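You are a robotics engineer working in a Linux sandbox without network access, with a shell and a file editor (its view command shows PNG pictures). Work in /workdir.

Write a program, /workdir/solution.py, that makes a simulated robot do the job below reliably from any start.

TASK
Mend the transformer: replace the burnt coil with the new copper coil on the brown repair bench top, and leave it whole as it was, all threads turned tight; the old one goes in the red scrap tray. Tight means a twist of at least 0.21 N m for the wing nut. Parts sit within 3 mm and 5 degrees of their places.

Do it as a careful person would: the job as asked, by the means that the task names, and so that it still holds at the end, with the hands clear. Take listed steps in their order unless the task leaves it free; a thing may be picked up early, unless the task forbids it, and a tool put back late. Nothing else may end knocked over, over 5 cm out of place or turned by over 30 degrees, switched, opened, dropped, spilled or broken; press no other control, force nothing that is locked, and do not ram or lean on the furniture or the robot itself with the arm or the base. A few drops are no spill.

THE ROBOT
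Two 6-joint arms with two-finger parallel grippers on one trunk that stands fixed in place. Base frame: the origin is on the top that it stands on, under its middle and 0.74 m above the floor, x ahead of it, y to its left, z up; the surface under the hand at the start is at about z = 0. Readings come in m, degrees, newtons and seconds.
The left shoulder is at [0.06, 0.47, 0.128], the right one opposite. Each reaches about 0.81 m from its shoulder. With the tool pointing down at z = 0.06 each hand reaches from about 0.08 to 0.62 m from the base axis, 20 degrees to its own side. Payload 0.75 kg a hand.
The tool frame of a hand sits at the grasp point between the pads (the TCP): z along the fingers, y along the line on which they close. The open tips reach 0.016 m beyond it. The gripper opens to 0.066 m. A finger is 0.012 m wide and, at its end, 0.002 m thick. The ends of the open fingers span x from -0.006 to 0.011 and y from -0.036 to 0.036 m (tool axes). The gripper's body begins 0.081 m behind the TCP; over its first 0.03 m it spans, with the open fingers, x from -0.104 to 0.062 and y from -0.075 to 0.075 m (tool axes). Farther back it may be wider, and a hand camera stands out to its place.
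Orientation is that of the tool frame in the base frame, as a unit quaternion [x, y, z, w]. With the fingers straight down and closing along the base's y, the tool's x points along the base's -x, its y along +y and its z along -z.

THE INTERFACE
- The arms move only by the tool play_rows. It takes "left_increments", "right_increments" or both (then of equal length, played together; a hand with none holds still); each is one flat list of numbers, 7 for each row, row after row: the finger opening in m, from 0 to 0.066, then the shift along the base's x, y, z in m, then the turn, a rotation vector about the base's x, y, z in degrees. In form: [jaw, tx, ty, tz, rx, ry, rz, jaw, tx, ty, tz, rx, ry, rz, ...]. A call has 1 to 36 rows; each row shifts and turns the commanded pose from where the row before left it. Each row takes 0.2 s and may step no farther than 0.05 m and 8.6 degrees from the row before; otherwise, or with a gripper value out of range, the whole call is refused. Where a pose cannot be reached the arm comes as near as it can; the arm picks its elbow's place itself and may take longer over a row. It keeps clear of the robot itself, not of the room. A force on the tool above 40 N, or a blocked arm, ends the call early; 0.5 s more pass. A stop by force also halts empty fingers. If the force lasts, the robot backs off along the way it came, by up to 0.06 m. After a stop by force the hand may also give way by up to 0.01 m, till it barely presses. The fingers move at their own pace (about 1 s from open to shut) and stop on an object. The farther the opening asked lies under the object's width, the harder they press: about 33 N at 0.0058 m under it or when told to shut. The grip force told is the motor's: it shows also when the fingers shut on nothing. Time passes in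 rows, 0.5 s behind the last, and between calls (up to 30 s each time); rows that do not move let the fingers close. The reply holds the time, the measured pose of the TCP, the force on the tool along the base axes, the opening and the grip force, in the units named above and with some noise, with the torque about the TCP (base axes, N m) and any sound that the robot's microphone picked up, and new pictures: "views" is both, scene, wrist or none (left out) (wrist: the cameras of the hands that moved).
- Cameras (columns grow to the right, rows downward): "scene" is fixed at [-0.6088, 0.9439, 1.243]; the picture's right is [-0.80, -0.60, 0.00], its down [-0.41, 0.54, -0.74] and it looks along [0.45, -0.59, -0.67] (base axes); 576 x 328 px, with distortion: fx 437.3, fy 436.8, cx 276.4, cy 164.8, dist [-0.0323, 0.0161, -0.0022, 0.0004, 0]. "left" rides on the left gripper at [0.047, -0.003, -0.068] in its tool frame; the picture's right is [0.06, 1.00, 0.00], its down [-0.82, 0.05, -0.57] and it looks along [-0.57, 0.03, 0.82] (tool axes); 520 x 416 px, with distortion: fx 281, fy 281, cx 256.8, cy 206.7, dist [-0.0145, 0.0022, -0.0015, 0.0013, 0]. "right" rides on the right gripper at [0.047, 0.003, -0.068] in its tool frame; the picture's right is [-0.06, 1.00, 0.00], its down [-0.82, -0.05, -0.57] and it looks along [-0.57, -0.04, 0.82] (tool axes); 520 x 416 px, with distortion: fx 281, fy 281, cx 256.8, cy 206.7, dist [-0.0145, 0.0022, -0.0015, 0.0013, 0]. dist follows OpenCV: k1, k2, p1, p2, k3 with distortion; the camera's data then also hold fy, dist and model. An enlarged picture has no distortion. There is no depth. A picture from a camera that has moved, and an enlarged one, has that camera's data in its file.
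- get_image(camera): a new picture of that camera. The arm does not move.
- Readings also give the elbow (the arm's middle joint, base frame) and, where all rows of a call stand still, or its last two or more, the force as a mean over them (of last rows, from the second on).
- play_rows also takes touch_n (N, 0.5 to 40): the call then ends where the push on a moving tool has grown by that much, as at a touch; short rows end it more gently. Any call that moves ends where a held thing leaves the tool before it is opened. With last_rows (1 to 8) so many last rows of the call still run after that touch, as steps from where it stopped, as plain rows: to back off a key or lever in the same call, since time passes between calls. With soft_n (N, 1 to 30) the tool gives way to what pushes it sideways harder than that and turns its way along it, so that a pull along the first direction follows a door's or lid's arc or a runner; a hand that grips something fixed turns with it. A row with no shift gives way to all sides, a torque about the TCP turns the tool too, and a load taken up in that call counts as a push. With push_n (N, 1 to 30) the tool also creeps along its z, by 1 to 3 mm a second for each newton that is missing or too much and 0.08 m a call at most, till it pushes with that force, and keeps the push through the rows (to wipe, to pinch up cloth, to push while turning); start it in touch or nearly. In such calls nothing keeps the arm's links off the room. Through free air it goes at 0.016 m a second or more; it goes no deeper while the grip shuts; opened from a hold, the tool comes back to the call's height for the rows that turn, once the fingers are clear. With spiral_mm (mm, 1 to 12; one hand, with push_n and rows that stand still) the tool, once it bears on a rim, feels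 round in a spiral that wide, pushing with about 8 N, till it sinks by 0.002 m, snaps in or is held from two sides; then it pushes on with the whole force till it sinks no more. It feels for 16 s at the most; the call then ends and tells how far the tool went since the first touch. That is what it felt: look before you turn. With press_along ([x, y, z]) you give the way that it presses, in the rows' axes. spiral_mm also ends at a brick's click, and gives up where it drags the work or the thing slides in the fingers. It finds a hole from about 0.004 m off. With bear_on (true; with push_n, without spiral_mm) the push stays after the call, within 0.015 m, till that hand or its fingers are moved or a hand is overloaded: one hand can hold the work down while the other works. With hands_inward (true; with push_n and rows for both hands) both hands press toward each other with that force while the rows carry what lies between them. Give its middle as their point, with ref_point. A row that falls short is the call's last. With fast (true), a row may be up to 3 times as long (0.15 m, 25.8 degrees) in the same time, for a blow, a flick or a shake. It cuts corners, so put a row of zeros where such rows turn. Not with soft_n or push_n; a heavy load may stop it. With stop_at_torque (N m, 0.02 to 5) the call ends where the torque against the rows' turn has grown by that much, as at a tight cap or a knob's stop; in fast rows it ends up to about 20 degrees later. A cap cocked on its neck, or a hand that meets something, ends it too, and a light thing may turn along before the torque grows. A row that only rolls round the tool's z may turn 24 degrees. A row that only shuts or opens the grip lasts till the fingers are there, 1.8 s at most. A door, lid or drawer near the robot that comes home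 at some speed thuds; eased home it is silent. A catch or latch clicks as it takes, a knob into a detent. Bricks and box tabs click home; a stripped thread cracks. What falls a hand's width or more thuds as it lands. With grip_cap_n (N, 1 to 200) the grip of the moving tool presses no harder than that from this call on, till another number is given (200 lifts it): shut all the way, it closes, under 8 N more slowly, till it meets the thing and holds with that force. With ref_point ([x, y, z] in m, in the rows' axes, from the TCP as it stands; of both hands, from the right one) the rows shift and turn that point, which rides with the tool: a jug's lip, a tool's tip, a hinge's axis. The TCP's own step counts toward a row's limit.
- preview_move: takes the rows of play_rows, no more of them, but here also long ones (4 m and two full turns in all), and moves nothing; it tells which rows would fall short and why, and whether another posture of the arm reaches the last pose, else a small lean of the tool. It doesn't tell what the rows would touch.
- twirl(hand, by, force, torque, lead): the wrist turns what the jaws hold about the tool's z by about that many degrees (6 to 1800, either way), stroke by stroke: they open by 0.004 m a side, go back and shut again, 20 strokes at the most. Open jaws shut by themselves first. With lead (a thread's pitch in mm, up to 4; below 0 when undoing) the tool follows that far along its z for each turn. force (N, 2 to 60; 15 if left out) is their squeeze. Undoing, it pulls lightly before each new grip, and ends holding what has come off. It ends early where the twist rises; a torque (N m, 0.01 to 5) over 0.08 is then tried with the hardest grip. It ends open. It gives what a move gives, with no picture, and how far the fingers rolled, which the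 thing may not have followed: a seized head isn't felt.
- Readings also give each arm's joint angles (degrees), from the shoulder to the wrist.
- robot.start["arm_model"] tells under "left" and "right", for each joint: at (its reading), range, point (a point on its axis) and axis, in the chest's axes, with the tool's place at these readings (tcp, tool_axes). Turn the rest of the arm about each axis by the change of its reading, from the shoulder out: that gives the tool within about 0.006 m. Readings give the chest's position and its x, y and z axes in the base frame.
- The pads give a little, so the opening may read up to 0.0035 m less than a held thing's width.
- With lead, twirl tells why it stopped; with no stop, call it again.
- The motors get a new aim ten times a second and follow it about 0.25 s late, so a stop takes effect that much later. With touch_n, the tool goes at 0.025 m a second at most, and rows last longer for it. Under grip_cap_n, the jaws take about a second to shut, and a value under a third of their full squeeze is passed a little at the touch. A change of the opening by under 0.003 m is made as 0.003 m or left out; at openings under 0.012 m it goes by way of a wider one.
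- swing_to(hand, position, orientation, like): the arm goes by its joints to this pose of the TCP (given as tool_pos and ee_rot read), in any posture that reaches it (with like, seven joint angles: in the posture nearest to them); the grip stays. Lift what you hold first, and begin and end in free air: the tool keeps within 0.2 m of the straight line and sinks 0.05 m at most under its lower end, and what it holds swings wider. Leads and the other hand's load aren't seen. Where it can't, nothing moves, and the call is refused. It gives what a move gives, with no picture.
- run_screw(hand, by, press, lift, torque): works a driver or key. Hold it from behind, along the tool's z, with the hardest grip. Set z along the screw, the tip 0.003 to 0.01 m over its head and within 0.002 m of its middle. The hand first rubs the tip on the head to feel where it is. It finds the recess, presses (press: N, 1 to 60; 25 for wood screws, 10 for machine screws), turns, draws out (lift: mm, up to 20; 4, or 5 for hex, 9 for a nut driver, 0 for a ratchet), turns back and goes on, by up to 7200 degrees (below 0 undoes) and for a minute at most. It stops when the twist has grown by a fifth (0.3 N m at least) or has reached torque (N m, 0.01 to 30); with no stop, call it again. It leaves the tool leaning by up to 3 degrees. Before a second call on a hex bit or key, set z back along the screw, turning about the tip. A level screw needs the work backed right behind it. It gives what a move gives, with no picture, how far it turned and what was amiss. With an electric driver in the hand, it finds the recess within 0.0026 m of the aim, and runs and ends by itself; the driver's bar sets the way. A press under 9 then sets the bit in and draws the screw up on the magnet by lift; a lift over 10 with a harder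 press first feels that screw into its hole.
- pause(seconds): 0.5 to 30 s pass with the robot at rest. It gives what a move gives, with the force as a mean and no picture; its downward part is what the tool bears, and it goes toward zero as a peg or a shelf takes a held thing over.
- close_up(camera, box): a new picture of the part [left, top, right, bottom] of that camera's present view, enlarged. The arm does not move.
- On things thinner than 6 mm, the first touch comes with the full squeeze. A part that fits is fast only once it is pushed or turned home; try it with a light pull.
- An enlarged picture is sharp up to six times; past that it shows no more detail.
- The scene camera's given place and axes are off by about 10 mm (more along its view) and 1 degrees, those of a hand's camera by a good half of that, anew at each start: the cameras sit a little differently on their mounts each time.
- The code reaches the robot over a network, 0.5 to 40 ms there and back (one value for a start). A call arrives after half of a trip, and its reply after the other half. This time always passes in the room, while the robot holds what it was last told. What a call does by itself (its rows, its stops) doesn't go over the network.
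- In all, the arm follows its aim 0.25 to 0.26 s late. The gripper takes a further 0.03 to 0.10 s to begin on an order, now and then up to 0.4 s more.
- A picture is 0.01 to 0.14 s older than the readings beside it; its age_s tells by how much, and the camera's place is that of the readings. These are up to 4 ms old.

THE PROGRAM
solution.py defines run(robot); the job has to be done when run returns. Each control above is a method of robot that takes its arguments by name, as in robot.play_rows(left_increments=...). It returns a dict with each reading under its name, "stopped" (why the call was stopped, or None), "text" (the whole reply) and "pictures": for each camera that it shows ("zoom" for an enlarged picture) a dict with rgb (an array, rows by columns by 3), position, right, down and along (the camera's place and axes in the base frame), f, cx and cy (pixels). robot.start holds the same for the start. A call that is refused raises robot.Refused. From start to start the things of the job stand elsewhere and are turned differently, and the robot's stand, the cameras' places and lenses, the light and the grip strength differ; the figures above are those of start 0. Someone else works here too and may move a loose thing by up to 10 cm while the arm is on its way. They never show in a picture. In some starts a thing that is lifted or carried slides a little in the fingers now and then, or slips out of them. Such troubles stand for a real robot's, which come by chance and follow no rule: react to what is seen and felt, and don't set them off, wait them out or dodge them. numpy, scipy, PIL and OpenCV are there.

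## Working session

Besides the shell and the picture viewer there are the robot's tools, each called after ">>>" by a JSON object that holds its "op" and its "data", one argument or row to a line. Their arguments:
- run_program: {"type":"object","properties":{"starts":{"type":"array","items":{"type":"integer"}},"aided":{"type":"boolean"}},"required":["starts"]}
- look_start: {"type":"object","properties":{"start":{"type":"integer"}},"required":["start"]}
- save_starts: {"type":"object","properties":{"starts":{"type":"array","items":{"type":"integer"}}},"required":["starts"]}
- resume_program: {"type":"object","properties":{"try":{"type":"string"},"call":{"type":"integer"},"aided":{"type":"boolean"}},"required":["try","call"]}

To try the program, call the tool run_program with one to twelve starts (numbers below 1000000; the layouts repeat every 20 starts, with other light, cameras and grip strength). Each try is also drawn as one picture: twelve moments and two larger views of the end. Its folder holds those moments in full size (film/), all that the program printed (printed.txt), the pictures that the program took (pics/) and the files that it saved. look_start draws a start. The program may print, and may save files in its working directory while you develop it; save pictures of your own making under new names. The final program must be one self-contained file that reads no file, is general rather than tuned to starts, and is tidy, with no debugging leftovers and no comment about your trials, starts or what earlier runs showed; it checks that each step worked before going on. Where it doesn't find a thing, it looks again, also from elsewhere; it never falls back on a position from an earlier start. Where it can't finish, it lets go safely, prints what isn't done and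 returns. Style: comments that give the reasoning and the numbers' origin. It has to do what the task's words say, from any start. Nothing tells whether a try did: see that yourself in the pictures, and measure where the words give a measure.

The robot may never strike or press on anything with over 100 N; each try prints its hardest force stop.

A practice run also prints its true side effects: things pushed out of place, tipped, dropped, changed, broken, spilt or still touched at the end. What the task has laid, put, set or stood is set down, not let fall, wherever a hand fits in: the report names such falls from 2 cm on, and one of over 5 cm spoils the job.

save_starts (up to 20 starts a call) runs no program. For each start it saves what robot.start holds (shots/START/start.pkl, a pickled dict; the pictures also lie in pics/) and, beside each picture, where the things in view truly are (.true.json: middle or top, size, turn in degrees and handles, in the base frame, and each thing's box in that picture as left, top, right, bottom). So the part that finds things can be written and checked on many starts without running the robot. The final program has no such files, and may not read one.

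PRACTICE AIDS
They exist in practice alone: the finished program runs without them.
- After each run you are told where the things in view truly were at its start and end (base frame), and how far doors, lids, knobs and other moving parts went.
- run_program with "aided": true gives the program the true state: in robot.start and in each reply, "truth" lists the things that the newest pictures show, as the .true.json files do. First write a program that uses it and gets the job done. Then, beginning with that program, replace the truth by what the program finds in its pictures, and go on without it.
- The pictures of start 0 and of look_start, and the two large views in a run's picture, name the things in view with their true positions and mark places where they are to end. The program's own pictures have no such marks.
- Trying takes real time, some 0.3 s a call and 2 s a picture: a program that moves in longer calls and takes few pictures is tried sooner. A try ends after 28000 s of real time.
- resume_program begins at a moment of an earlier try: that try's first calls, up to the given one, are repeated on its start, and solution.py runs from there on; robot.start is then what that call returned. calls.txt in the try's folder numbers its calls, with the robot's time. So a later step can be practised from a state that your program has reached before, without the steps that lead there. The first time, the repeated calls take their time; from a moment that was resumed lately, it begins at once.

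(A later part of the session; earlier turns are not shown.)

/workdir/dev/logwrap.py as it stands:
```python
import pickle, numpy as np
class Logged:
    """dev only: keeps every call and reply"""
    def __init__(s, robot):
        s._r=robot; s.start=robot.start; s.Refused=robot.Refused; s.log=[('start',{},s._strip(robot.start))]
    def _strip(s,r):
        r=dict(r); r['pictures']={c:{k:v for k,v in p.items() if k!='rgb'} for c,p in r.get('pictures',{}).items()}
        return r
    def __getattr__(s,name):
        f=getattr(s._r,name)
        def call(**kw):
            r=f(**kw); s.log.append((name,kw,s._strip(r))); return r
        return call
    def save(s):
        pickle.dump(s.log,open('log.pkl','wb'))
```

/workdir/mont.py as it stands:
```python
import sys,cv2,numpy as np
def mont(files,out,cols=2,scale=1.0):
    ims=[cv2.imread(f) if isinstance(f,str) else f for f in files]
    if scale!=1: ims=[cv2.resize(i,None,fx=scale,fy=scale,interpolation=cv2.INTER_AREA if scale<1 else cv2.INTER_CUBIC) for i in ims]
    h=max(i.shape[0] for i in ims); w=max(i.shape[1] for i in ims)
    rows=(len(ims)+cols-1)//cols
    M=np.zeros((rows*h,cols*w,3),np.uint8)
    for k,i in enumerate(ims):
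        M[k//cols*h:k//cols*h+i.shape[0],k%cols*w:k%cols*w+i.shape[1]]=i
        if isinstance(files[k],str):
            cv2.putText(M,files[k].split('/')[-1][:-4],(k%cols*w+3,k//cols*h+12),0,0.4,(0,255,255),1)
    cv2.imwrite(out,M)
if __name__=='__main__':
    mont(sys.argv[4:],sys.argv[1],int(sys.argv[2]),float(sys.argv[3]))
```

```bash
cd /workdir; cat > dev/kin0.py <<'EOF'
import pickle,numpy as np,sys
from scipy.spatial.transform import Rotation as Rot
from scipy.optimize import least_squares
np.set_printoptions(precision=3,suppress=True,linewidth=200)
log=pickle.load(open(sys.argv[1],'rb'))
st=log[0][2]
J=[0,1,3,4,5,6]
for hand in ('right','left'):
    m=st['arm_model'][hand]
    at=np.radians(m['at'])[J]; P=np.array(m['point'])[J]; A=np.array(m['axis'])[J]; A/=np.linalg.norm(A,axis=1)[:,None]
    C=np.array(st['chest axes']).T; c0=np.array(st['chest position'])
    R0=Rot.from_matrix(np.array(m['tool_axes']).T).as_matrix()
    def fk(q):
        p=np.array(m['tcp']); R=R0.copy()
        for j in range(5,-1,-1):
            M=Rot.from_rotvec(A[j]*(q[j]-at[j])).as_matrix(); p=P[j]+M@(p-P[j]); R=M@R
        return p+[0,0,0.128],R
    def ik(p,R,q):
        f=lambda q:np.r_[(fk(q)[0]-p),Rot.from_matrix(fk(q)[1]@R.T).as_rotvec()*0.2]
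        return least_squares(f,q).x
    print(hand,'links',np.linalg.norm(np.diff(P,axis=0),axis=1),np.linalg.norm(P[5]-m['tcp']))
    cp=np.array(st[hand+'_tool_pos']); cR=Rot.from_quat(st[hand+'_ee_rot'])
    E=[];qp=None
    for i,(n,kw,r) in enumerate(log[1:]):
        if hand+'_increments' not in kw: continue
        for row in np.reshape(kw[hand+'_increments'],(-1,7)):
            cp=cp+row[1:4]; cR=Rot.from_rotvec(row[4:],degrees=True)*cR
        q=np.radians(r[hand+'_joint angles'])[J]
        p,R=fk(q); E.append(np.r_[(p-r[hand+'_tool_pos'])*1000,(Rot.from_matrix(R)*Rot.from_quat(r[hand+'_ee_rot']).inv()).as_rotvec(degrees=True)])
        qc=ik(cp,cR.as_matrix(),q)
        if qp is not None and len(E)<42 and hand=='right': print('dcmd',np.degrees(qc-qp[0]).round(1),'dq',np.degrees(q-qp[1]).round(1),'lag',np.degrees(qc-q).round(2), r['chest position'])
        qp=(qc,q)
    E=np.array(E); print(E.mean(0),E.std(0))
EOF
python3 dev/kin0.py runs/005_start3/log.pkl
```

```text
right links [0.048 0.306 0.2   0.1   0.105] 0.09500526301210897
dcmd [  5.6  -7.5  27.7  -2.4 -21.7  -1.1] dq [  5.9  -8.1  28.5  -2.4 -21.8  -0.1] lag [-0.28 -0.76  0.26  0.17 -0.65 -0.78] [-0.0, -0.0001, 0.128]
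dcmd [-0.1  1.7 -1.4 -1.   0.7  0.1] dq [ 0.  -0.1 -0.1 -1.1 -0.1 -0.1] lag [-0.34  1.07 -1.05  0.26  0.15 -0.59] [-0.0, -0.0001, 0.128]
dcmd [ 1.9 -0.1  1.1 -0.8 -0.3  2.4] dq [ 1.7  0.   0.2 -0.6  0.1  1.8] lag [-0.14  1.01 -0.17  0.09 -0.28  0.04] [-0.0, -0.0001, 0.128]
dcmd [ 0.1 -0.1  0.3 -0.3 -1.7 -0.1] dq [ 0.3  0.   0.2 -0.5 -1.3  0.5] lag [-0.36  0.89 -0.1   0.29 -0.63 -0.53] [-0.0, -0.0001, 0.128]
dcmd [-0.2  0.9 -0.4 -0.7  0.3 -0.2] dq [ 0.1  0.5  0.  -0.7 -0.2 -0.1] lag [-0.63  1.26 -0.5   0.28 -0.16 -0.65] [-0.0, -0.0001, 0.128]
dcmd [ 0.4 -0.6  0.8  0.4 -0.7  0. ] dq [ 0.1  0.   0.3  0.1 -0.4  0. ] lag [-0.32  0.63  0.05  0.53 -0.44 -0.64] [-0.0, -0.0001, 0.128]
dcmd [ 0.9 -1.6  1.3 -0.9 -1.5 -0.3] dq [ 0.8 -0.5  1.5 -0.5 -1.5 -0.2] lag [-0.25 -0.43 -0.19  0.16 -0.45 -0.72] [-0.0, -0.0001, 0.128]
dcmd [-1.6  1.1 -1.5  1.6  0.8 -4. ] dq [-1.4  0.  -0.6  1.5  0.1 -4.3] lag [-0.44  0.65 -1.14  0.23  0.29 -0.47] [-0.0, -0.0001, 0.128]
dcmd [-0.7  1.9 -2.6 -0.3  1.7 -1.4] dq [-0.7  1.2 -2.5 -0.1  1.7 -1.3] lag [-0.45  1.38 -1.19  0.05  0.27 -0.59] [-0.0, -0.0001, 0.128]
dcmd [ 1.5 -0.7  0.5 -1.1 -0.7  2.4] dq [ 1.1  0.  -0.1 -1.1  0.   1.8] lag [-0.1   0.73 -0.58  0.09 -0.39  0.05] [-0.0, -0.0001, 0.128]
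dcmd [-0.  -0.8 -0.4  0.2  1.8  0. ] dq [ 0.   0.  -0.3  0.   1.2  0.2] lag [-0.13 -0.11 -0.68  0.31  0.23 -0.14] [-0.0, -0.0001, 0.128]
dcmd [-0.4  2.5 -3.4 -0.5  3.  -1.3] dq [-0.2  0.9 -3.  -0.2  2.8 -0.9] lag [-0.38  1.45 -1.08  0.02  0.38 -0.55] [-0.0, -0.0001, 0.128]
dcmd [-0.2  0.1 -1.5 -1.   2.3 -1.2] dq [-0.2  0.4 -2.1 -1.   3.  -1.2] lag [-0.35  1.2  -0.5   0.02 -0.28 -0.51] [-0.0, -0.0001, 0.128]
dcmd [-1.7  2.9 -7.   4.5  5.6 32.1] dq [-1.2  3.2 -7.1  3.5  5.7 31.7] lag [-0.81  0.86 -0.41  0.99 -0.37 -0.13] [-0.0, -0.0001, 0.128]
dcmd [ 1.1 -0.9  0.6 -0.4 -1.2 -0.5] dq [ 0.6  0.  -0.1  0.1 -0.6  0.1] lag [-0.33 -0.03  0.33  0.53 -1.   -0.76] [-0.0, -0.0001, 0.128]
dcmd [ 0.5  1.6 -1.6  0.   0.8 -0.6] dq [ 0.6  0.8 -1.2 -0.2  0.3 -0.7] lag [-0.48  0.75 -0.11  0.74 -0.5  -0.68] [-0.0, -0.0001, 0.128]
dcmd [-0.2  0.7  0.2  0.   0.5 -1.2] dq [ 0.   0.5 -0.1  0.   0.3 -0.9] lag [-0.69  0.93  0.21  0.76 -0.26 -1.  ] [-0.0, -0.0001, 0.128]
dcmd [ 0.5 -0.2 -0.3 -1.1  1.5 -0.1] dq [ 0.3  0.2 -0.1 -0.9  1.6 -0.4] lag [-0.51  0.5   0.02  0.61 -0.32 -0.7 ] [-0.0, -0.0001, 0.128]
dcmd [ 1.4 -0.2  0.7  0.1 -0.6  1.2] dq [1.2 0.  0.  0.  0.  0.8] lag [-0.31  0.29  0.73  0.66 -0.87 -0.27] [-0.0, -0.0001, 0.128]
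dcmd [-1.  -0.9 -0.   0.8  0.3 -2.3] dq [-0.7  0.   0.4  0.7 -0.1 -1.7] lag [-0.62 -0.61  0.31  0.8  -0.45 -0.87] [-0.0, -0.0001, 0.128]
dcmd [-0.1  1.7 -2.1 -0.5  1.8  0.7] dq [-0.2  0.1 -1.2 -0.1  1.3  0. ] lag [-0.5   0.97 -0.6   0.44  0.04 -0.22] [-0.0, -0.0001, 0.128]
dcmd [ 1.5  0.4 -0.  -1.1  0.4  1.4] dq [ 1.4  0.8 -0.5 -1.3  0.9  1.4] lag [-0.37  0.6  -0.1   0.6  -0.47 -0.26] [-0.0, -0.0001, 0.128]
dcmd [-0.8  0.6 -0.8  1.4 -0.5 -2.1] dq [-0.4  0.3 -0.6  1.  -0.5 -1.5] lag [-0.75  0.85 -0.32  1.02 -0.48 -0.81] [-0.0, -0.0001, 0.128]
dcmd [ 1.3  0.2 -0.6  0.5  0.1  0.9] dq [ 1.1  0.3 -0.6  0.6  0.   0.5] lag [-0.54  0.75 -0.28  0.97 -0.4  -0.43] [-0.0, -0.0001, 0.128]
dcmd [ 0.2 -0.1  1.7 -0.9 -1.6 -0.7] dq [ 0.3  0.   1.  -0.5 -1.2 -0.3] lag [-0.61  0.61  0.39  0.59 -0.85 -0.82] [-0.0, -0.0001, 0.128]
dcmd [0.2 0.5 0.1 0.  0.  1.7] dq [ 0.1  0.2  0.2 -0.1 -0.2  1.4] lag [-0.53  0.89  0.26  0.71 -0.6  -0.55] [-0.0, -0.0001, 0.128]
dcmd [ 2.  -2.2  2.8  4.   6.1 -7.8] dq [ 1.8 -0.1  2.2  3.8  5.8 -7.5] lag [-0.37 -1.23  0.86  0.89 -0.3  -0.86] [-0.0, -0.0001, 0.128]
dcmd [ 0.1 -0.4 -0.9  0.4  1.3  1.6] dq [ 0.1 -0.3 -0.3  0.6  1.7  0.9] lag [-0.39 -1.34  0.29  0.7  -0.68 -0.18] [-0.0, -0.0001, 0.128]
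dcmd [-1.3  1.  -2.   0.5  1.2 -1.7] dq [-1.1 -0.1 -1.8  0.6  1.1 -1.2] lag [-0.56 -0.28  0.09  0.64 -0.54 -0.7 ] [-0.0, -0.0001, 0.128]
dcmd [ 0.5 -0.8  2.  -1.5 -2.6  0.8] dq [ 0.1  0.   1.2 -1.2 -2.   0.1] lag [-0.21 -1.11  0.87  0.33 -1.13  0.03] [-0.0, -0.0001, 0.128]
dcmd [ 0.3 -0.8  0.5 -0.5  0.4 -0.2] dq [ 0.3 -1.   0.8 -0.4 -0.2  0.3] lag [-0.23 -0.9   0.6   0.23 -0.57 -0.45] [-0.0, -0.0001, 0.128]
dcmd [ 1.4  1.  -1.5 -1.5  0.6  2.9] dq [ 1.4  0.  -0.5 -1.5  0.4  2.6] lag [-0.27  0.1  -0.4   0.28 -0.34 -0.18] [-0.0, -0.0001, 0.128]
dcmd [-0.2 -1.1  1.4 -0.9 -2.1  0.6] dq [ 0.1  0.   0.3 -1.  -1.5  0.7] lag [-0.59 -0.97  0.67  0.41 -0.98 -0.33] [-0.0, -0.0001, 0.128]
dcmd [ 1.3  0.6 -0.2 -1.6 -0.1  0.8] dq [ 1.   0.   0.1 -1.4 -0.3  0.6] lag [-0.29 -0.35  0.4   0.24 -0.77 -0.16] [-0.0, -0.0001, 0.128]
dcmd [-0.   0.4 -0.5 -0.9  1.1 -1.4] dq [ 0.2  0.   0.  -1.1  0.9 -1.1] lag [-0.54  0.1  -0.11  0.4  -0.52 -0.49] [-0.0, -0.0001, 0.128]
dcmd [ 0.3  1.4 -1.2 -0.1 -0.8 -0.2] dq [ 0.   0.6 -0.8 -0.1 -0.8 -0.1] lag [-0.28  0.88 -0.54  0.36 -0.5  -0.62] [-0.0, -0.0001, 0.128]
dcmd [-0.4 -2.2  3.2  0.7 -3.8  1.8] dq [-0.2 -0.1  2.1  0.4 -3.5  1.3] lag [-0.52 -1.24  0.52  0.64 -0.83 -0.08] [-0.0, -0.0001, 0.128]
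dcmd [-0.2 -0.3  0.6  1.2 -1.5 -0.1] dq [ 0.  -0.5  0.8  0.9 -1.7  0.1] lag [-0.72 -1.04  0.33  0.94 -0.63 -0.29] [-0.0, -0.0001, 0.128]
dcmd [-0.2  0.3  0.3  0.7  1.  -2. ] dq [-0.3 -0.1  0.4  1.1  0.8 -1.8] lag [-0.63 -0.63  0.19  0.55 -0.43 -0.47] [-0.0, -0.0001, 0.128]
dcmd [ -5.   -6.    1.2 -13.    0.9  11.2] dq [ -5.1  -5.7   0.7 -12.6   1.3  10.4] lag [-0.51 -0.89  0.68  0.15 -0.82  0.31] [-0.0, -0.0001, 0.128]
[ 0.035  0.055 -0.01  -0.012 -0.001  0.002] [0.23  0.183 0.244 0.062 0.048 0.057]
left links [0.048 0.306 0.2   0.1   0.105] 0.0950068418588893
[-0.077  0.032 -0.038  0.013  0.006  0.001] [0.241 0.189 0.278 0.068 0.048 0.056]
```

```bash
cd /workdir; cat > dev/kin1.py <<'EOF'
exec(open('dev/kin0.py').read().split("    cp=np.array")[0]+'''
    cp=np.array(st[hand+'_tool_pos']); cR=Rot.from_quat(st[hand+'_ee_rot'])
    L=[];T=[];D=[];qp=None
    for i,(n,kw,r) in enumerate(log[1:]):
        if hand+'_increments' not in kw: continue
        for row in np.reshape(kw[hand+'_increments'],(-1,7)):
            cp=cp+row[1:4]; cR=Rot.from_rotvec(row[4:],degrees=True)*cR
        q=np.radians(r[hand+'_joint angles'])[J]
        qc=ik(cp,cR.as_matrix(),q)
        p,R=fk(q); Jm=np.array([np.r_[(fk(q+1e-5*e)[0]-p),Rot.from_matrix(fk(q+1e-5*e)[1]@R.T).as_rotvec()]/1e-5 for e in np.eye(6)]).T
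        if qp is not None:
            L.append(np.degrees(qc-q)); T.append(-Jm.T@np.r_[r[hand+'_wrist_force'],r[hand+'_torque']]); D.append(np.degrees(q-qp))
        qp=q
    L,T,D=map(np.array,(L,T,D))
    for j in range(6):
        a,b=np.polyfit(L[:,j],T[:,j],1)
        up=D[:,j]>0.25; dn=D[:,j]<-0.25
        print(j,'Nm/deg %.2f off %.2f resid deg %.2f'%(a,b,np.std(T[:,j]-a*L[:,j]-b)/a),'half band %.2f centre %.2f sd %.2f %.2f'%((L[up,j].mean()-L[dn,j].mean())/2,(L[up,j].mean()+L[dn,j].mean())/2,L[up,j].std(),L[dn,j].std()),'tau up %.2f dn %.2f'%(T[up,j].mean(),T[dn,j].mean()))
''')
EOF
python3 dev/kin1.py runs/005_start3/log.pkl;python3 dev/kin1.py runs/005_start13/log.pkl
```

```text
right links [0.048 0.306 0.2   0.1   0.105] 0.09500526301210897
0 Nm/deg 0.55 off 0.26 resid deg 0.51 half band 0.13 centre -0.43 sd 0.15 0.15 tau up 0.21 dn -0.13
1 Nm/deg 0.04 off -0.31 resid deg 19.61 half band 0.89 centre 0.17 sd 0.20 0.30 tau up -0.43 dn -0.33
2 Nm/deg 4.06 off 0.27 resid deg 0.36 half band 0.45 centre -0.14 sd 0.29 0.32 tau up 2.61 dn -2.84
3 Nm/deg 0.10 off -0.09 resid deg 1.79 half band 0.20 centre 0.45 sd 0.29 0.25 tau up 0.01 dn -0.08
4 Nm/deg -1.92 off -1.00 resid deg -0.67 half band 0.26 centre -0.42 sd 0.30 0.24 tau up -0.61 dn 0.44
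5 Nm/deg 0.08 off 0.03 resid deg 0.38 half band 0.22 centre -0.41 sd 0.21 0.21 tau up 0.03 dn -0.02
left links [0.048 0.306 0.2   0.1   0.105] 0.0950068418588893
0 Nm/deg 0.70 off 0.24 resid deg 0.47 half band 0.20 centre -0.39 sd 0.20 0.13 tau up 0.25 dn -0.30
1 Nm/deg -0.54 off -0.77 resid deg -2.13 half band 1.07 centre -0.16 sd 0.20 0.47 tau up -1.67 dn 0.05
2 Nm/deg 4.01 off 1.00 resid deg 0.57 half band 0.50 centre -0.05 sd 0.42 0.47 tau up 3.86 dn -3.65
3 Nm/deg -0.01 off -0.01 resid deg -19.20 half band 0.22 centre 0.62 sd 0.37 0.32 tau up -0.05 dn 0.04
4 Nm/deg -1.89 off 0.44 resid deg -0.99 half band 0.30 centre -0.26 sd 0.37 0.35 tau up -1.14 dn 2.29
5 Nm/deg 0.03 off 0.02 resid deg 1.06 half band 0.22 centre -0.33 sd 0.39 0.30 tau up 0.04 dn -0.03
right links [0.048 0.306 0.2   0.1   0.105] 0.09500615769517258
0 Nm/deg 0.63 off 0.26 resid deg 0.51 half band 0.11 centre -0.36 sd 0.20 0.17 tau up 0.24 dn -0.11
1 Nm/deg -0.08 off -0.27 resid deg -10.16 half band 0.90 centre 0.36 sd 0.19 0.23 tau up -0.55 dn -0.12
2 Nm/deg 4.92 off 1.89 resid deg 0.26 half band 0.50 centre -0.43 sd 0.25 0.21 tau up 2.74 dn -3.18
3 Nm/deg 0.06 off -0.05 resid deg 2.45 half band 0.20 centre 0.26 sd 0.28 0.30 tau up -0.00 dn -0.05
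4 Nm/deg -1.97 off -0.81 resid deg -0.68 half band 0.27 centre -0.25 sd 0.21 0.26 tau up -0.71 dn 0.45
5 Nm/deg 0.02 off 0.01 resid deg 1.32 half band 0.20 centre -0.39 sd 0.23 0.27 tau up 0.02 dn -0.02
left links [0.048 0.306 0.2   0.1   0.105] 0.09500826279855873
0 Nm/deg 0.28 off 0.11 resid deg 1.05 half band 0.15 centre -0.20 sd 0.21 0.20 tau up 0.24 dn -0.09
1 Nm/deg -0.58 off -0.49 resid deg -1.92 half band 0.98 centre 0.13 sd 0.19 0.28 tau up -1.53 dn 0.11
2 Nm/deg 5.39 off 2.72 resid deg 0.31 half band 0.54 centre -0.46 sd 0.22 0.36 tau up 3.67 dn -3.79
3 Nm/deg 0.01 off 0.02 resid deg 9.21 half band 0.23 centre 0.39 sd 0.45 0.40 tau up 0.02 dn 0.01
4 Nm/deg -2.48 off 0.63 resid deg -0.69 half band 0.27 centre -0.04 sd 0.32 0.27 tau up -1.08 dn 2.14
5 Nm/deg 0.03 off 0.01 resid deg 1.00 half band 0.18 centre -0.15 sd 0.38 0.27 tau up 0.02 dn -0.02
```

```bash
cd /workdir; cat > dev/p1_motion.py <<'EOF'
import numpy as np
import cv2
from scipy.spatial.transform import Rotation as Rot

MM = 0.001
DEG = np.pi / 180
OPEN = 0.066


class Failed(Exception):
    """A step could not be made to work."""


# ---------------------------------------------------------------- poses

def rot(v):
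    return cv2.Rodrigues(np.asarray(v, float).reshape(3))[0]


def rotvec(R):
    return Rot.from_matrix(R[:3, :3]).as_rotvec()


def pose(p=(0, 0, 0), R=None):
    T = np.eye(4)
    T[:3, 3] = p
    if R is not None:
        T[:3, :3] = R[:3, :3]
    return T


def inv(T):
    return pose(-T[:3, :3].T @ T[:3, 3], T[:3, :3].T)


def apply(T, P):
    return np.asarray(P, float) @ T[:3, :3].T + T[:3, 3]


def rz(a):
    return rot([0, 0, a])


def yaw_of(T):
    return np.arctan2(T[1, 0], T[0, 0])


def wrap(a, period=2 * np.pi):
    return (a + period / 2) % period - period / 2


def shifted(T, d):
    return pose(T[:3, 3] + d, T)


def gap(A, B):
    """Shift and turn, along the base axes, that lead from pose A to pose B."""
    return np.r_[B[:3, 3] - A[:3, 3], rotvec(B[:3, :3] @ A[:3, :3].T)]


def moved(T, d):
    return pose(T[:3, 3] + d[:3], rot(d[3:]) @ T[:3, :3])


def down(p, heading):
    """Tool pointing down at p; its camera looks along the given heading."""
    return pose(p, rz(heading) @ np.diag([-1.0, 1.0, -1.0]))


# ---------------------------------------------------------------- arms

class Arm:
    JOINTS = [0, 1, 3, 4, 5, 6]
    BAND = np.array([0.13, 0.85, 0.45, 0.17, 0.24, 0.18]) * DEG

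    def __init__(self, cell, side):
        self.cell, self.side = cell, side
        start = cell.robot.start
        model = start['arm_model'][side]
        chest = np.array(start['chest position'])
        self.q_at = np.radians(model['at'])[self.JOINTS]
        self.limits = np.radians(model['range'])[self.JOINTS]
        self.points = np.array(model['point'])[self.JOINTS] + chest
        axes = np.array(model['axis'])[self.JOINTS]
        self.axes = axes / np.linalg.norm(axes, axis=1)[:, None]
        self.tool_at = pose(np.array(model['tcp']) + chest,
                            Rot.from_matrix(np.array(model['tool_axes']).T).as_matrix())
        self.shoulder = self.points[1]
        self.jaw = OPEN
        self.slack = np.zeros(6)
        self.read(start)

    def chain(self, q):
        """Tool pose and Jacobian at the joint angles q."""
        T = np.eye(4)
        points, axes = np.empty((6, 3)), np.empty((6, 3))
        for j in range(6):
            points[j], axes[j] = apply(T, self.points[j]), T[:3, :3] @ self.axes[j]
            R = rot(self.axes[j] * (q[j] - self.q_at[j]))
            T = T @ pose(self.points[j] - R @ self.points[j], R)
        T = T @ self.tool_at
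        return T, np.vstack([np.cross(axes, T[:3, 3] - points).T, axes.T])

    def fk(self, q):
        return self.chain(q)[0]

    def ik(self, T, q):
        q = q.copy()
        for _ in range(40):
            now, J = self.chain(q)
            e = gap(now, T)
            if np.abs(e).max() < 1e-6:
                break
            step = np.linalg.solve(J.T @ J + 1e-5 * np.eye(6), J.T @ e)
            q += step * min(1.0, 0.3 / np.abs(step).max())
        return q

    def read(self, reply):
        s = self.side
        q = np.radians(reply[s + '_joint angles'])[self.JOINTS]
        told = pose(reply[s + '_tool_pos'], Rot.from_quat(reply[s + '_ee_rot']).as_matrix())
        T, J = self.chain(q)
        w = np.r_[[1 / (0.1 * MM)] * 3, [1 / (0.12 * DEG)] * 3]
        A = np.vstack([J * w[:, None], np.eye(6) / (0.1 * DEG)])
        self.q = q + np.linalg.lstsq(A, np.r_[gap(T, told) * w, np.zeros(6)], rcond=None)[0]
        self.T = self.fk(self.q)
        self.force = np.array(reply.get(s + '_mean force', reply[s + '_wrist_force']))
        self.torque = np.array(reply[s + '_torque'])
        self.width = reply[s + '_grip_width']
        self.squeeze = reply[s + '_gripper_force']

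    def rows(self, rows, **options):
        flat = [float(x) for row in rows for x in (row[0], *row[1:4], *np.degrees(row[4:7]))]
        self.jaw = rows[-1][0]
        return self.cell.call('play_rows', **{self.side + '_increments': flat}, **options)

    def aim(self, path, **options):
        """Send the motors' aim through the joint angles in path, one row each."""
        q0 = self.q.copy()
        aims = [self.fk(q) for q in [q0 + self.slack] + path]
        reply = self.rows([np.r_[self.jaw, gap(a, b)] for a, b in zip(aims, aims[1:])], **options)
        self.slack = np.clip(path[-1] - self.q, -self.BAND, self.BAND)
        return reply

    def go(self, T, step=0.035, **options):
        d = gap(self.T, T)
        n = int(max(1, np.ceil(np.linalg.norm(d[:3]) / step), np.ceil(np.linalg.norm(d[3:]) / (6.5 * DEG))))
        start, q, slack, path = self.T, self.q, self.slack, []
        for k in range(1, n + 1):
            nxt = self.ik(moved(start, d * k / n), q)
            slack = np.clip(slack + (nxt - q) / (0.15 * DEG) * self.BAND, -self.BAND, self.BAND)
            q = nxt
            path.append(q + slack)
        for k in range(0, n, 36):
            reply = self.aim(path[k:k + 36], **options)
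            if reply['stopped']:
                break
        return reply

    def settle(self, T, tol=0.3 * MM, tol_z=0.6 * MM, tol_turn=0.4 * DEG, tries=12):
        w = 1 / np.r_[tol, tol, tol_z, [tol_turn] * 3]
        stuck = np.zeros(6)
        for k in range(tries):
            now, J = self.chain(self.q)
            e = gap(now, T) * w
            if np.abs(e).max() < 1:
                return k
            A = J * w[:, None]
            best = None
            for mask in range(1, 64):
                use = [j for j in range(6) if mask >> j & 1]
                dq = np.zeros(6)
                dq[use] = np.linalg.lstsq(A[:, use], e, rcond=None)[0]
                travel = np.abs(np.sign(dq) * self.BAND - self.slack)[use]
                risk = (0.04 * DEG + 0.12 * travel) * np.linalg.norm(A[:, use], axis=0)
                cost = np.sum((e - A @ dq) ** 2) + 0.3 * np.sum(risk ** 2)
                if best is None or cost < best[0]:
                    best = cost, dq
            dq = best[1]
            way = np.sign(dq)
            lead = np.where(way != 0, way * self.BAND, self.slack * 0.7)
            before = self.q.copy()
            self.aim([before + 0.8 * dq + lead + way * 0.1 * self.BAND * (stuck * way > 0)])
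            stuck = way * ((self.q - before) * way < 0.25 * np.abs(dq))
        return -1


class Cell:
    def __init__(self, robot):
        self.robot = robot
        self.arms = {side: Arm(self, side) for side in ('left', 'right')}

    def call(self, name, **arguments):
        reply = getattr(self.robot, name)(**arguments)
        if 'left_tool_pos' in reply:
            for arm in self.arms.values():
                arm.read(reply)
            self.clock = reply['clock']
        return reply
EOF
cat > dev/exp.py <<'EOF'

def run(robot):
    import sys; sys.path.insert(0,'/workdir/dev')
    from logwrap import Logged
    np.set_printoptions(precision=2,suppress=True,linewidth=200)
    robot=Logged(robot); c=Cell(robot)
    rng=np.random.default_rng(1)
    try:
        for hand,sg in (('right',-1),('left',1)):
            a=c.arms[hand]
            cen=np.array([0.16,-0.04+sg*0.086,0.19])
            a.go(down(cen+[0.05,0,0.07],-sg*np.pi/2))
            for k in range(12):
                if k%3==0: T=down(cen+rng.uniform(-1,1,3)*[0.04,0.06,0.03],-sg*np.pi/2)
                else: T=moved(T,np.r_[rng.normal(size=3)*0.0015,rng.normal(size=3)*0.5*DEG])
                if k%3==0: a.go(T)
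                e0=gap(a.T,T)
                n=a.settle(T); e=gap(a.T,T)
                print(hand,k,n,e0[:3]*1000,e0[3:]/DEG,'->',e[:3]*1000,e[3:]/DEG)
            a.go(down([0.2,sg*0.3,0.28],-sg*np.pi/2))
    finally:
        robot.save()
EOF
cat dev/p1_motion.py dev/exp.py > solution.py
```

```text
(no output)
```

>>> {"op": "run_program", "data": {
  "starts": [3]
}}

```text
start 3: the program ran to its end; ended at 183 s after 229 calls; force stops 0; side effects: none; picture: runs/006_start3/film.png
truly, at the start (base frame, m): copper coil middle [0.155, 0.015, 0.056], turned -90.0 degrees; copper coil middle [0.052, -0.159, 0.03], turned -130.0 degrees; copper coil middle [0.155, -0.095, 0.056], turned -90.0 degrees; laminated bar middle [0.155, -0.04, 0.088], turned -90.0 degrees; clamp channel middle [0.155, -0.04, 0.093], turned -90.0 degrees; wing nut middle [0.155, 0.046, 0.107], turned -90.0 degrees; wing nut middle [0.155, -0.126, 0.107], turned -90.0 degrees; burnt coil middle [0.155, -0.04, 0.056], turned -90.0 degrees; red scrap tray top [0.185, 0.235, 0.004], turned -90.0 degrees; leaflet middle [0.406, -0.135, 0.133], turned -106.0 degrees; red scrap tray middle [0.185, 0.235, 0.015], turned -90.0 degrees; transformer core middle [0.155, -0.04, 0.057], turned -90.0 degrees
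truly, at the end (base frame, m): copper coil middle [0.155, 0.015, 0.056], turned -90.0 degrees; copper coil middle [0.052, -0.159, 0.03], turned -130.0 degrees; copper coil middle [0.155, -0.095, 0.056], turned -90.0 degrees; laminated bar middle [0.155, -0.04, 0.088], turned -90.0 degrees; clamp channel middle [0.155, -0.04, 0.093], turned -90.0 degrees; wing nut middle [0.155, 0.046, 0.107], turned -90.0 degrees; wing nut middle [0.155, -0.126, 0.107], turned -90.0 degrees; burnt coil middle [0.155, -0.04, 0.056], turned -90.0 degrees; red scrap tray top [0.185, 0.235, 0.004], turned -90.0 degrees; red scrap tray middle [0.185, 0.235, 0.015], turned -90.0 degrees; leaflet middle [0.406, -0.135, 0.133], turned -106.0 degrees; transformer core middle [0.155, -0.04, 0.057], turned -90.0 degrees
right 0 5 [ 1.85  2.17 -0.15] [ 0.17  0.13 -0.62] -> [-0.05 -0.13 -0.45] [ 0.39 -0.3  -0.24]
right 1 -1 [-2.01  1.22  0.22] [ 0.12 -0.   -0.06] -> [ 0.49 -0.28 -0.38] [-0.08 -0.08 -0.13]
right 2 -1 [ 0.94 -0.24  0.45] [-0.45 -0.16 -0.37] -> [ 0.83 -0.35 -0.37] [-0.44 -0.15 -0.15]
right 3 -1 [-0.73 -2.12 -2.21] [ 0.09 -0.28 -0.13] -> [ 0.18  0.48 -0.01] [-0.14  0.33 -0.36]
right 4 -1 [-0.99  0.09  0.  ] [-0.29  0.98  0.15] -> [-0.28  0.99  0.49] [-0.09 -0.17 -0.07]
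right 5 8 [-4.35 -1.84  0.23] [-0.3  -0.07  0.04] -> [0.14 0.28 0.34] [-0.16 -0.14 -0.17]
right 6 8 [-0.03 -0.78  2.8 ] [0.27 0.21 0.  ] -> [-0.02  0.12  0.2 ] [-0.27  0.23  0.18]
right 7 3 [3.04 1.09 1.19] [-0.53 -0.6   0.26] -> [ 0.05  0.   -0.2 ] [-0.15  0.   -0.16]
right 8 6 [ 0.21 -1.84 -1.22] [-0.19 -0.47 -0.21] -> [-0.1  -0.26  0.26] [-0.06 -0.    0.04]
right 9 7 [-0.32  4.47  0.18] [ 0.11  0.15 -0.11] -> [-0.23 -0.03  0.07] [-0.08 -0.09  0.02]
right 10 -1 [0.66 1.31 0.55] [-0.49  0.28 -0.23] -> [-0.83  0.42 -1.14] [-0.21 -0.01 -0.03]
right 11 3 [ 0.49 -1.19  0.23] [-0.22 -0.64 -0.19] -> [-0.22 -0.09  0.14] [ 0.36  0.1  -0.09]
left 0 -1 [2.07 2.29 4.2 ] [-0.63 -0.3   0.68] -> [ 0.36  0.4  -0.41] [ 0.37  0.23 -0.17]
left 1 7 [-1.3   0.7  -1.11] [ 0.49  0.61 -1.  ] -> [ 0.3  -0.22  0.6 ] [-0.23  0.06  0.07]
left 2 10 [0.68 1.62 0.15] [-0.64  0.43  0.2 ] -> [-0.02  0.12  0.34] [ 0.28  0.15 -0.37]
left 3 -1 [ 2.58  1.11 -2.39] [ 0.28 -0.26  0.09] -> [-0.32  0.    0.11] [ 0.06 -0.08  0.  ]
left 4 4 [-0.49 -0.67  1.28] [ 0.16 -0.89 -0.59] -> [ 0.11 -0.08 -0.13] [-0.04 -0.11  0.05]
left 5 5 [ 1.44  0.94 -1.09] [-0.04  0.11  0.29] -> [ 0.04 -0.05  0.11] [-0.13 -0.06 -0.22]
left 6 -1 [ 1.49 -0.94  4.24] [-0.52  0.14  0.12] -> [-0.22  0.05  0.15] [ 0.01 -0.14 -0.01]
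left 7 -1 [-0.61  1.63 -3.23] [-0.06 -0.12 -0.72] -> [-0.   -0.37 -1.53] [ 0.02 -0.07 -0.07]
left 8 9 [ 0.5  -1.35 -0.23] [-0.04  0.27  0.54] -> [-0.12 -0.03  0.37] [-0.37 -0.22  0.33]
left 9 -1 [0.49 0.66 2.47] [-0.35 -0.17 -0.11] -> [-0.2   0.17 -0.43] [ 0.6   0.02 -0.08]
left 10 10 [ 2.43 -0.   -1.46] [ 0.68 -0.07  0.35] -> [-0.18  0.19 -0.26] [ 0.07 -0.24  0.03]
left 11 -1 [-0.13  0.21 -1.33] [ 0.3  -0.76  0.37] -> [ 0.08 -0.9   1.36] [-0.3   0.15 -0.04]
```

```bash
cd /workdir; cat > dev/kin2.py <<'EOF'
import sys,pickle
exec(open('dev/p1_motion.py').read())
np.set_printoptions(precision=2,suppress=True,linewidth=200,floatmode='fixed',sign=' ')
log=pickle.load(open(sys.argv[1],'rb'))
class R: start=log[0][2]
c=Cell(R); hand=sys.argv[2]; a=c.arms[hand]
C=a.T.copy(); qc=a.q.copy(); k=0
for n,kw,r in log[1:]:
    if hand+'_increments' not in kw: continue
    for row in np.reshape(kw[hand+'_increments'],(-1,7)): C=moved(C,np.r_[row[1:4],np.radians(row[4:])])
    q0=a.q.copy(); a.read(r); q1=a.ik(C,a.q)
    k+=1
    if int(sys.argv[3])<=k<int(sys.argv[4]): print(k,' | '.join('%5.2f %5.2f %5.2f'%((q1-qc)[j]/DEG,(a.q-q0)[j]/DEG,(q1-a.q)[j]/DEG) for j in range(5)))
    qc=q1
EOF
python3 dev/kin2.py runs/006_start3/log.pkl right 3 58
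```

```text
3 -0.21  0.05  0.24 |  0.33  0.16  0.66 | -0.79  0.22 -0.47 |  0.30  0.01 -0.88 |  0.07 -0.31 -0.88
4 -0.26 -0.17  0.15 |  0.19  0.03  0.82 | -0.64 -0.20 -0.91 |  0.15  0.02 -0.75 |  0.34 -0.21 -0.33
5 -0.11 -0.22  0.26 |  0.25  0.30  0.77 | -0.44 -0.71 -0.64 |  0.14  0.34 -0.94 |  0.43  0.25 -0.14
6  0.01 -0.03  0.29 | -0.24  0.23  0.30 |  0.05 -0.33 -0.26 |  0.01  0.04 -0.97 |  0.38  0.65 -0.42
7 -0.01  0.02  0.27 | -0.10 -0.01  0.21 | -0.07 -0.03 -0.29 |  0.02 -0.04 -0.91 |  0.48  0.27 -0.21
8  0.39  0.09  0.57 | -0.07 -0.02  0.16 | -0.05 -0.02 -0.33 | -0.01  0.12 -1.03 | -0.57  0.23 -1.01
9  0.14  0.31  0.40 | -0.05  0.00  0.10 | -0.04 -0.08 -0.29 |  0.03 -0.00 -1.01 | -0.35 -0.30 -1.07
10  0.01  0.07  0.34 | -0.04  0.03  0.04 | -0.05 -0.04 -0.29 | -0.31 -0.31 -1.01 |  0.07 -0.22 -0.78
11 -0.17  0.02  0.16 | -0.02  0.01  0.00 | -0.05 -0.02 -0.33 |  0.45  0.09 -0.65 |  0.39  0.02 -0.41
12 -0.15 -0.21  0.22 | -0.01 -0.02  0.01 | -0.04 -0.17 -0.21 |  0.10  0.29 -0.84 |  0.24  0.43 -0.60
13  0.02 -0.12  0.36 | -0.01  0.01 -0.01 |  0.40 -0.01  0.21 | -0.23 -0.00 -1.07 | -0.51 -0.16 -0.95
14  0.18  0.08  0.46 | -0.00 -0.02  0.01 |  0.26  0.05  0.42 | -0.15 -0.11 -1.11 | -0.08 -0.07 -0.95
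15  0.03 -0.03  0.52 | -0.01  0.02 -0.02 |  0.24  0.30  0.36 |  0.06 -0.04 -1.01 | -0.06 -0.21 -0.80
16  0.09  0.00  0.61 | -0.00  0.02 -0.05 | -0.12 -0.01  0.25 |  0.03 -0.01 -0.98 |  0.38  0.17 -0.59
17  0.09  0.02  0.68 |  0.01 -0.01 -0.02 | -0.09 -0.04  0.20 |  0.00  0.09 -1.06 | -0.43  0.11 -1.12
18  0.04  0.10  0.62 |  0.00 -0.03  0.00 | -0.07 -0.06  0.19 |  0.03  0.01 -1.04 | -0.14 -0.06 -1.20
19 -0.02  0.01  0.59 | -0.01  0.03 -0.03 | -0.07 -0.06  0.18 | -0.19  0.00 -1.23 |  0.07  0.02 -1.14
20 -0.01  0.08  0.50 |  0.01 -0.02 -0.01 | -0.07 -0.03  0.15 | -0.23 -0.41 -1.05 |  0.06 -0.05 -1.02
21  0.01  0.01  0.51 | -0.01  0.01 -0.02 | -0.06 -0.03  0.12 |  0.00 -0.10 -0.96 |  0.41  0.01 -0.63
22  0.01  0.01  0.51 | -0.00 -0.00 -0.02 | -0.05 -0.02  0.09 |  0.11  0.01 -0.85 |  0.12 -0.00 -0.51
23  0.01  0.03  0.49 | -0.00  0.05 -0.07 | -0.04 -0.01  0.06 |  0.04  0.01 -0.82 |  0.14  0.42 -0.79
24 -0.18 -0.01  0.32 |  0.01 -0.02 -0.03 | -0.03 -0.03  0.06 |  0.16  0.07 -0.73 | -0.41 -0.04 -1.15
25 -0.11 -0.24  0.46 |  0.00 -0.01 -0.01 | -0.03 -0.06  0.09 |  0.12  0.47 -1.08 | -0.17 -0.13 -1.19
26 -0.00  0.00  0.45 | -0.00  0.00 -0.02 | -0.04 -0.02  0.07 | -0.07  0.00 -1.14 |  0.07 -0.00 -1.12
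27  0.00  0.08  0.38 | -0.00 -0.01 -0.01 |  0.42  0.03  0.46 | -0.09 -0.11 -1.12 | -0.14 -0.12 -1.13
28  0.02  0.01  0.38 | -0.01  0.02 -0.03 |  0.08  0.26  0.28 | -0.13 -0.03 -1.22 |  0.05 -0.22 -0.86
29  0.02  0.01  0.39 |  0.00  0.02 -0.05 | -0.87 -0.26 -0.33 | -0.12 -0.46 -0.88 |  0.36  0.04 -0.54
30  0.02 -0.00  0.41 |  0.01  0.01 -0.05 |  0.10 -0.06 -0.16 |  0.25  0.13 -0.76 |  0.27  0.05 -0.32
31  0.01  0.02  0.41 |  0.01 -0.02 -0.02 |  0.05  0.05 -0.16 |  0.14  0.40 -1.02 |  0.30  0.21 -0.24
32 -3.73 -3.95  0.63 | -19.49 -18.13 -1.38 | 20.90 19.30  1.43 | -0.36 -0.06 -1.32 | -2.38 -1.27 -1.34
33  0.23  0.12  0.74 | -0.37 -0.85 -0.90 |  0.74  1.20  0.97 | -0.20 -0.49 -1.03 | -0.50 -0.26 -1.59
34 -0.05  0.06  0.63 |  1.54 -0.00  0.65 | -0.67  0.04  0.26 |  0.29  0.10 -0.84 | -0.31 -0.56 -1.34
35 -0.01  0.08  0.54 |  0.32  0.16  0.80 | -0.20 -0.08  0.13 |  0.09 -0.05 -0.70 | -0.00  0.01 -1.35
36  0.02 -0.02  0.58 |  0.11  0.10  0.81 | -0.10 -0.04  0.07 |  0.05  0.47 -1.12 |  0.00 -0.14 -1.21
37  0.00 -0.03  0.61 |  0.10  0.12  0.80 | -0.16 -0.03 -0.05 | -0.31 -0.17 -1.27 |  0.35  0.00 -0.87
38 -0.00  0.02  0.58 | -0.25  0.12  0.42 | -0.16 -0.46  0.25 | -0.14 -0.01 -1.40 |  0.25  0.41 -1.02
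39  0.00 -0.04  0.62 |  0.49  0.25  0.66 |  0.04  0.02  0.27 | -0.17 -0.42 -1.16 |  0.41  0.22 -0.83
40  0.00  0.07  0.56 | -1.67  0.01 -1.02 |  0.05  0.01  0.31 |  0.31 -0.01 -0.84 |  0.04 -0.01 -0.78
41  0.02 -0.13  0.71 | -0.21 -0.24 -0.98 |  0.03 -0.01  0.35 |  0.16  0.32 -1.00 |  0.08  0.07 -0.78
42 -0.03 -0.15  0.83 | -0.14 -0.19 -0.93 |  0.73  0.40  0.69 |  0.21  0.39 -1.18 | -0.80 -0.35 -1.22
43  0.15  0.01  0.97 | -0.12 -0.17 -0.89 | -0.07  0.12  0.50 | -0.31 -0.07 -1.42 | -0.21 -0.21 -1.23
44  0.16  0.36  0.77 |  0.22 -0.03 -0.64 | -0.02  0.03  0.45 | -0.28 -0.59 -1.11 | -0.17 -0.08 -1.32
45 -0.36 -0.06  0.47 |  0.13  0.01 -0.52 | -0.01  0.01  0.43 |  0.73  0.57 -0.95 |  0.53 -0.01 -0.78
46 -0.26 -0.04  0.25 |  0.10 -0.02 -0.40 | -0.00  0.02  0.40 |  0.24  0.05 -0.77 |  0.08 -0.00 -0.69
47 -0.23 -0.26  0.28 |  1.34  0.17  0.77 | -0.75 -0.28 -0.07 |  0.21  0.33 -0.89 |  0.51  0.55 -0.73
48  0.03 -0.15  0.46 |  0.12  0.23  0.66 | -0.06 -0.32  0.19 | -0.30 -0.08 -1.11 | -0.06  0.24 -1.03
49  0.14  0.02  0.58 |  0.21  0.01  0.86 |  0.06  0.03  0.21 |  0.06 -0.06 -0.99 |  0.43  0.21 -0.81
50  0.13  0.09  0.63 |  0.16  0.07  0.96 |  0.05 -0.01  0.27 |  0.01 -0.04 -0.94 | -0.47  0.01 -1.29
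51 -0.04  0.09  0.50 |  0.02  0.11  0.87 |  0.03 -0.04  0.34 |  0.27  0.20 -0.86 | -0.13 -0.31 -1.12
52  0.00 -0.00  0.50 | -0.23  0.10  0.54 |  0.01 -0.00  0.36 | -0.41 -0.02 -1.25 |  0.50  0.02 -0.64
53  0.01  0.03  0.48 | -1.41 -0.04 -0.82 |  0.02  0.05  0.34 | -0.17 -0.25 -1.17 |  0.19  0.26 -0.70
54  0.01  0.08  0.41 | -0.11 -0.06 -0.87 |  0.02  0.02  0.34 |  0.02 -0.13 -1.02 | -0.51 -0.02 -1.19
55 -0.16 -0.01  0.26 | -0.08 -0.13 -0.82 |  0.02 -0.04  0.39 |  0.32  0.08 -0.78 | -0.13 -0.18 -1.14
56 -0.14 -0.38  0.50 | -0.14 -0.27 -0.69 |  0.62  0.48  0.53 |  0.17  0.40 -1.01 | -0.21 -0.32 -1.03
57  0.62  0.36  0.76 | -0.51 -0.47 -0.73 |  0.62  0.44  0.71 | -0.23  0.02 -1.26 |  0.54  0.30 -0.78
```

```bash
cd /workdir; cat > dev/exp.py <<'EOF'

def run(robot):
    import sys; sys.path.insert(0,'/workdir/dev')
    from logwrap import Logged
    np.set_printoptions(precision=2,suppress=True,linewidth=200)
    robot=Logged(robot); c=Cell(robot)
    def zoom(cam,u,v,k):
        w,h=(576,328) if cam=='scene' else (520,416)
        u=np.clip(u,w/k/2,w-w/k/2); v=np.clip(v,h/k/2,h-h/k/2)
        return c.call('close_up',camera=cam,box=[float(x) for x in (u-w/k/2,v-h/k/2,u+w/k/2,v+h/k/2)])
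    def pic(cam): 
        c.call('pause',seconds=0.5); return c.call('get_image',camera=cam)
    try:
        a=c.arms['right']; l=c.arms['left']
        l.go(down([0.2,0.3,0.3],-np.pi/2))
        a.go(down([0.17,-0.2,0.28],np.pi/2))
        a.go(down([0.155,-0.13,0.2],np.pi/2)); pic('right'); zoom('right',257,150,2)
        a.go(down([0.155,-0.126,0.145],np.pi/2)); pic('right'); zoom('right',257,150,3)
        a.go(down([0.155,-0.10,0.2],np.pi/2))
        for h,tilt,p in ((90,40,[0.155,-0.17,0.115]),(135,40,[0.19,-0.16,0.115]),(150,35,[0.22,-0.10,0.10])):
            T=down(p,h*DEG); T[:3,:3]=T[:3,:3]@rot([0,-tilt*DEG,0])
            a.go(shifted(T,[0,0,0.06])); a.go(T); pic('right'); zoom('right',257,207,3); zoom('right',257,120,2)
            a.go(shifted(T,[0,0,0.06]))
        a.go(down([0.17,-0.2,0.22],np.pi/2))
        a.go(down([0.07,-0.16,0.11],np.pi/2+0.8)); pic('right'); zoom('right',257,130,2)
        a.jaw=0.03; a.go(down([0.07,-0.16,0.14],np.pi/2+0.8)); pic('right')
        a.jaw=0.0; a.go(down([0.07,-0.16,0.15],np.pi/2+0.8)); pic('right'); zoom('right',257,200,3)
        a.go(down([0.2,-0.3,0.25],np.pi/2))
        pic('scene'); zoom('scene',290,205,6); zoom('scene',335,235,6)
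    finally:
        robot.save()
EOF
cat dev/p1_motion.py dev/exp.py > solution.py
```

```text
(no output)
```

>>> {"op": "run_program", "data": {
  "starts": [3]
}}

```text
start 3: the program ran to its end; ended at 41 s after 49 calls; force stops 0; side effects: none; picture: runs/007_start3/film.png
truly, at the start (base frame, m): copper coil middle [0.155, 0.015, 0.056], turned -90.0 degrees; copper coil middle [0.052, -0.159, 0.03], turned -130.0 degrees; copper coil middle [0.155, -0.095, 0.056], turned -90.0 degrees; laminated bar middle [0.155, -0.04, 0.088], turned -90.0 degrees; clamp channel middle [0.155, -0.04, 0.093], turned -90.0 degrees; wing nut middle [0.155, 0.046, 0.107], turned -90.0 degrees; wing nut middle [0.155, -0.126, 0.107], turned -90.0 degrees; burnt coil middle [0.155, -0.04, 0.056], turned -90.0 degrees; red scrap tray top [0.185, 0.235, 0.004], turned -90.0 degrees; leaflet middle [0.406, -0.135, 0.133], turned -106.0 degrees; red scrap tray middle [0.185, 0.235, 0.015], turned -90.0 degrees; transformer core middle [0.155, -0.04, 0.057], turned -90.0 degrees
truly, at the end (base frame, m): copper coil middle [0.155, 0.015, 0.056], turned -90.0 degrees; copper coil middle [0.052, -0.159, 0.03], turned -130.0 degrees; copper coil middle [0.155, -0.095, 0.056], turned -90.0 degrees; laminated bar middle [0.155, -0.04, 0.088], turned -90.0 degrees; clamp channel middle [0.155, -0.04, 0.093], turned -90.0 degrees; wing nut middle [0.155, 0.046, 0.107], turned -90.0 degrees; wing nut middle [0.155, -0.126, 0.107], turned -90.0 degrees; burnt coil middle [0.155, -0.04, 0.056], turned -90.0 degrees; red scrap tray top [0.185, 0.235, 0.004], turned -90.0 degrees; red scrap tray middle [0.185, 0.235, 0.015], turned -90.0 degrees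; leaflet middle [0.406, -0.135, 0.133], turned -106.0 degrees; transformer core middle [0.155, -0.04, 0.057], turned -90.0 degrees
```

```bash
cd /workdir; R=$(ls -d runs/* | tail -1); ls $R/pics/*.png | xargs -n1 basename | tr '\n' ' '; python3 mont.py pics/a.png 3 1 $(ls $R/pics/*.png | sed -n 4,12p);  python3 mont.py pics/b.png 3 1 $(ls $R/pics/*.png | sed -n 13,24p)
```

```text
000_left.png 000_right.png 000_scene.png 006_right.png 007_zoom.png 010_right.png 011_zoom.png 017_right.png 018_zoom.png 019_zoom.png 025_right.png 026_zoom.png 027_zoom.png 033_right.png 034_zoom.png 035_zoom.png 041_right.png 042_zoom.png 046_right.png 049_right.png 050_zoom.png 054_scene.png 055_zoom.png 056_zoom.png 
```

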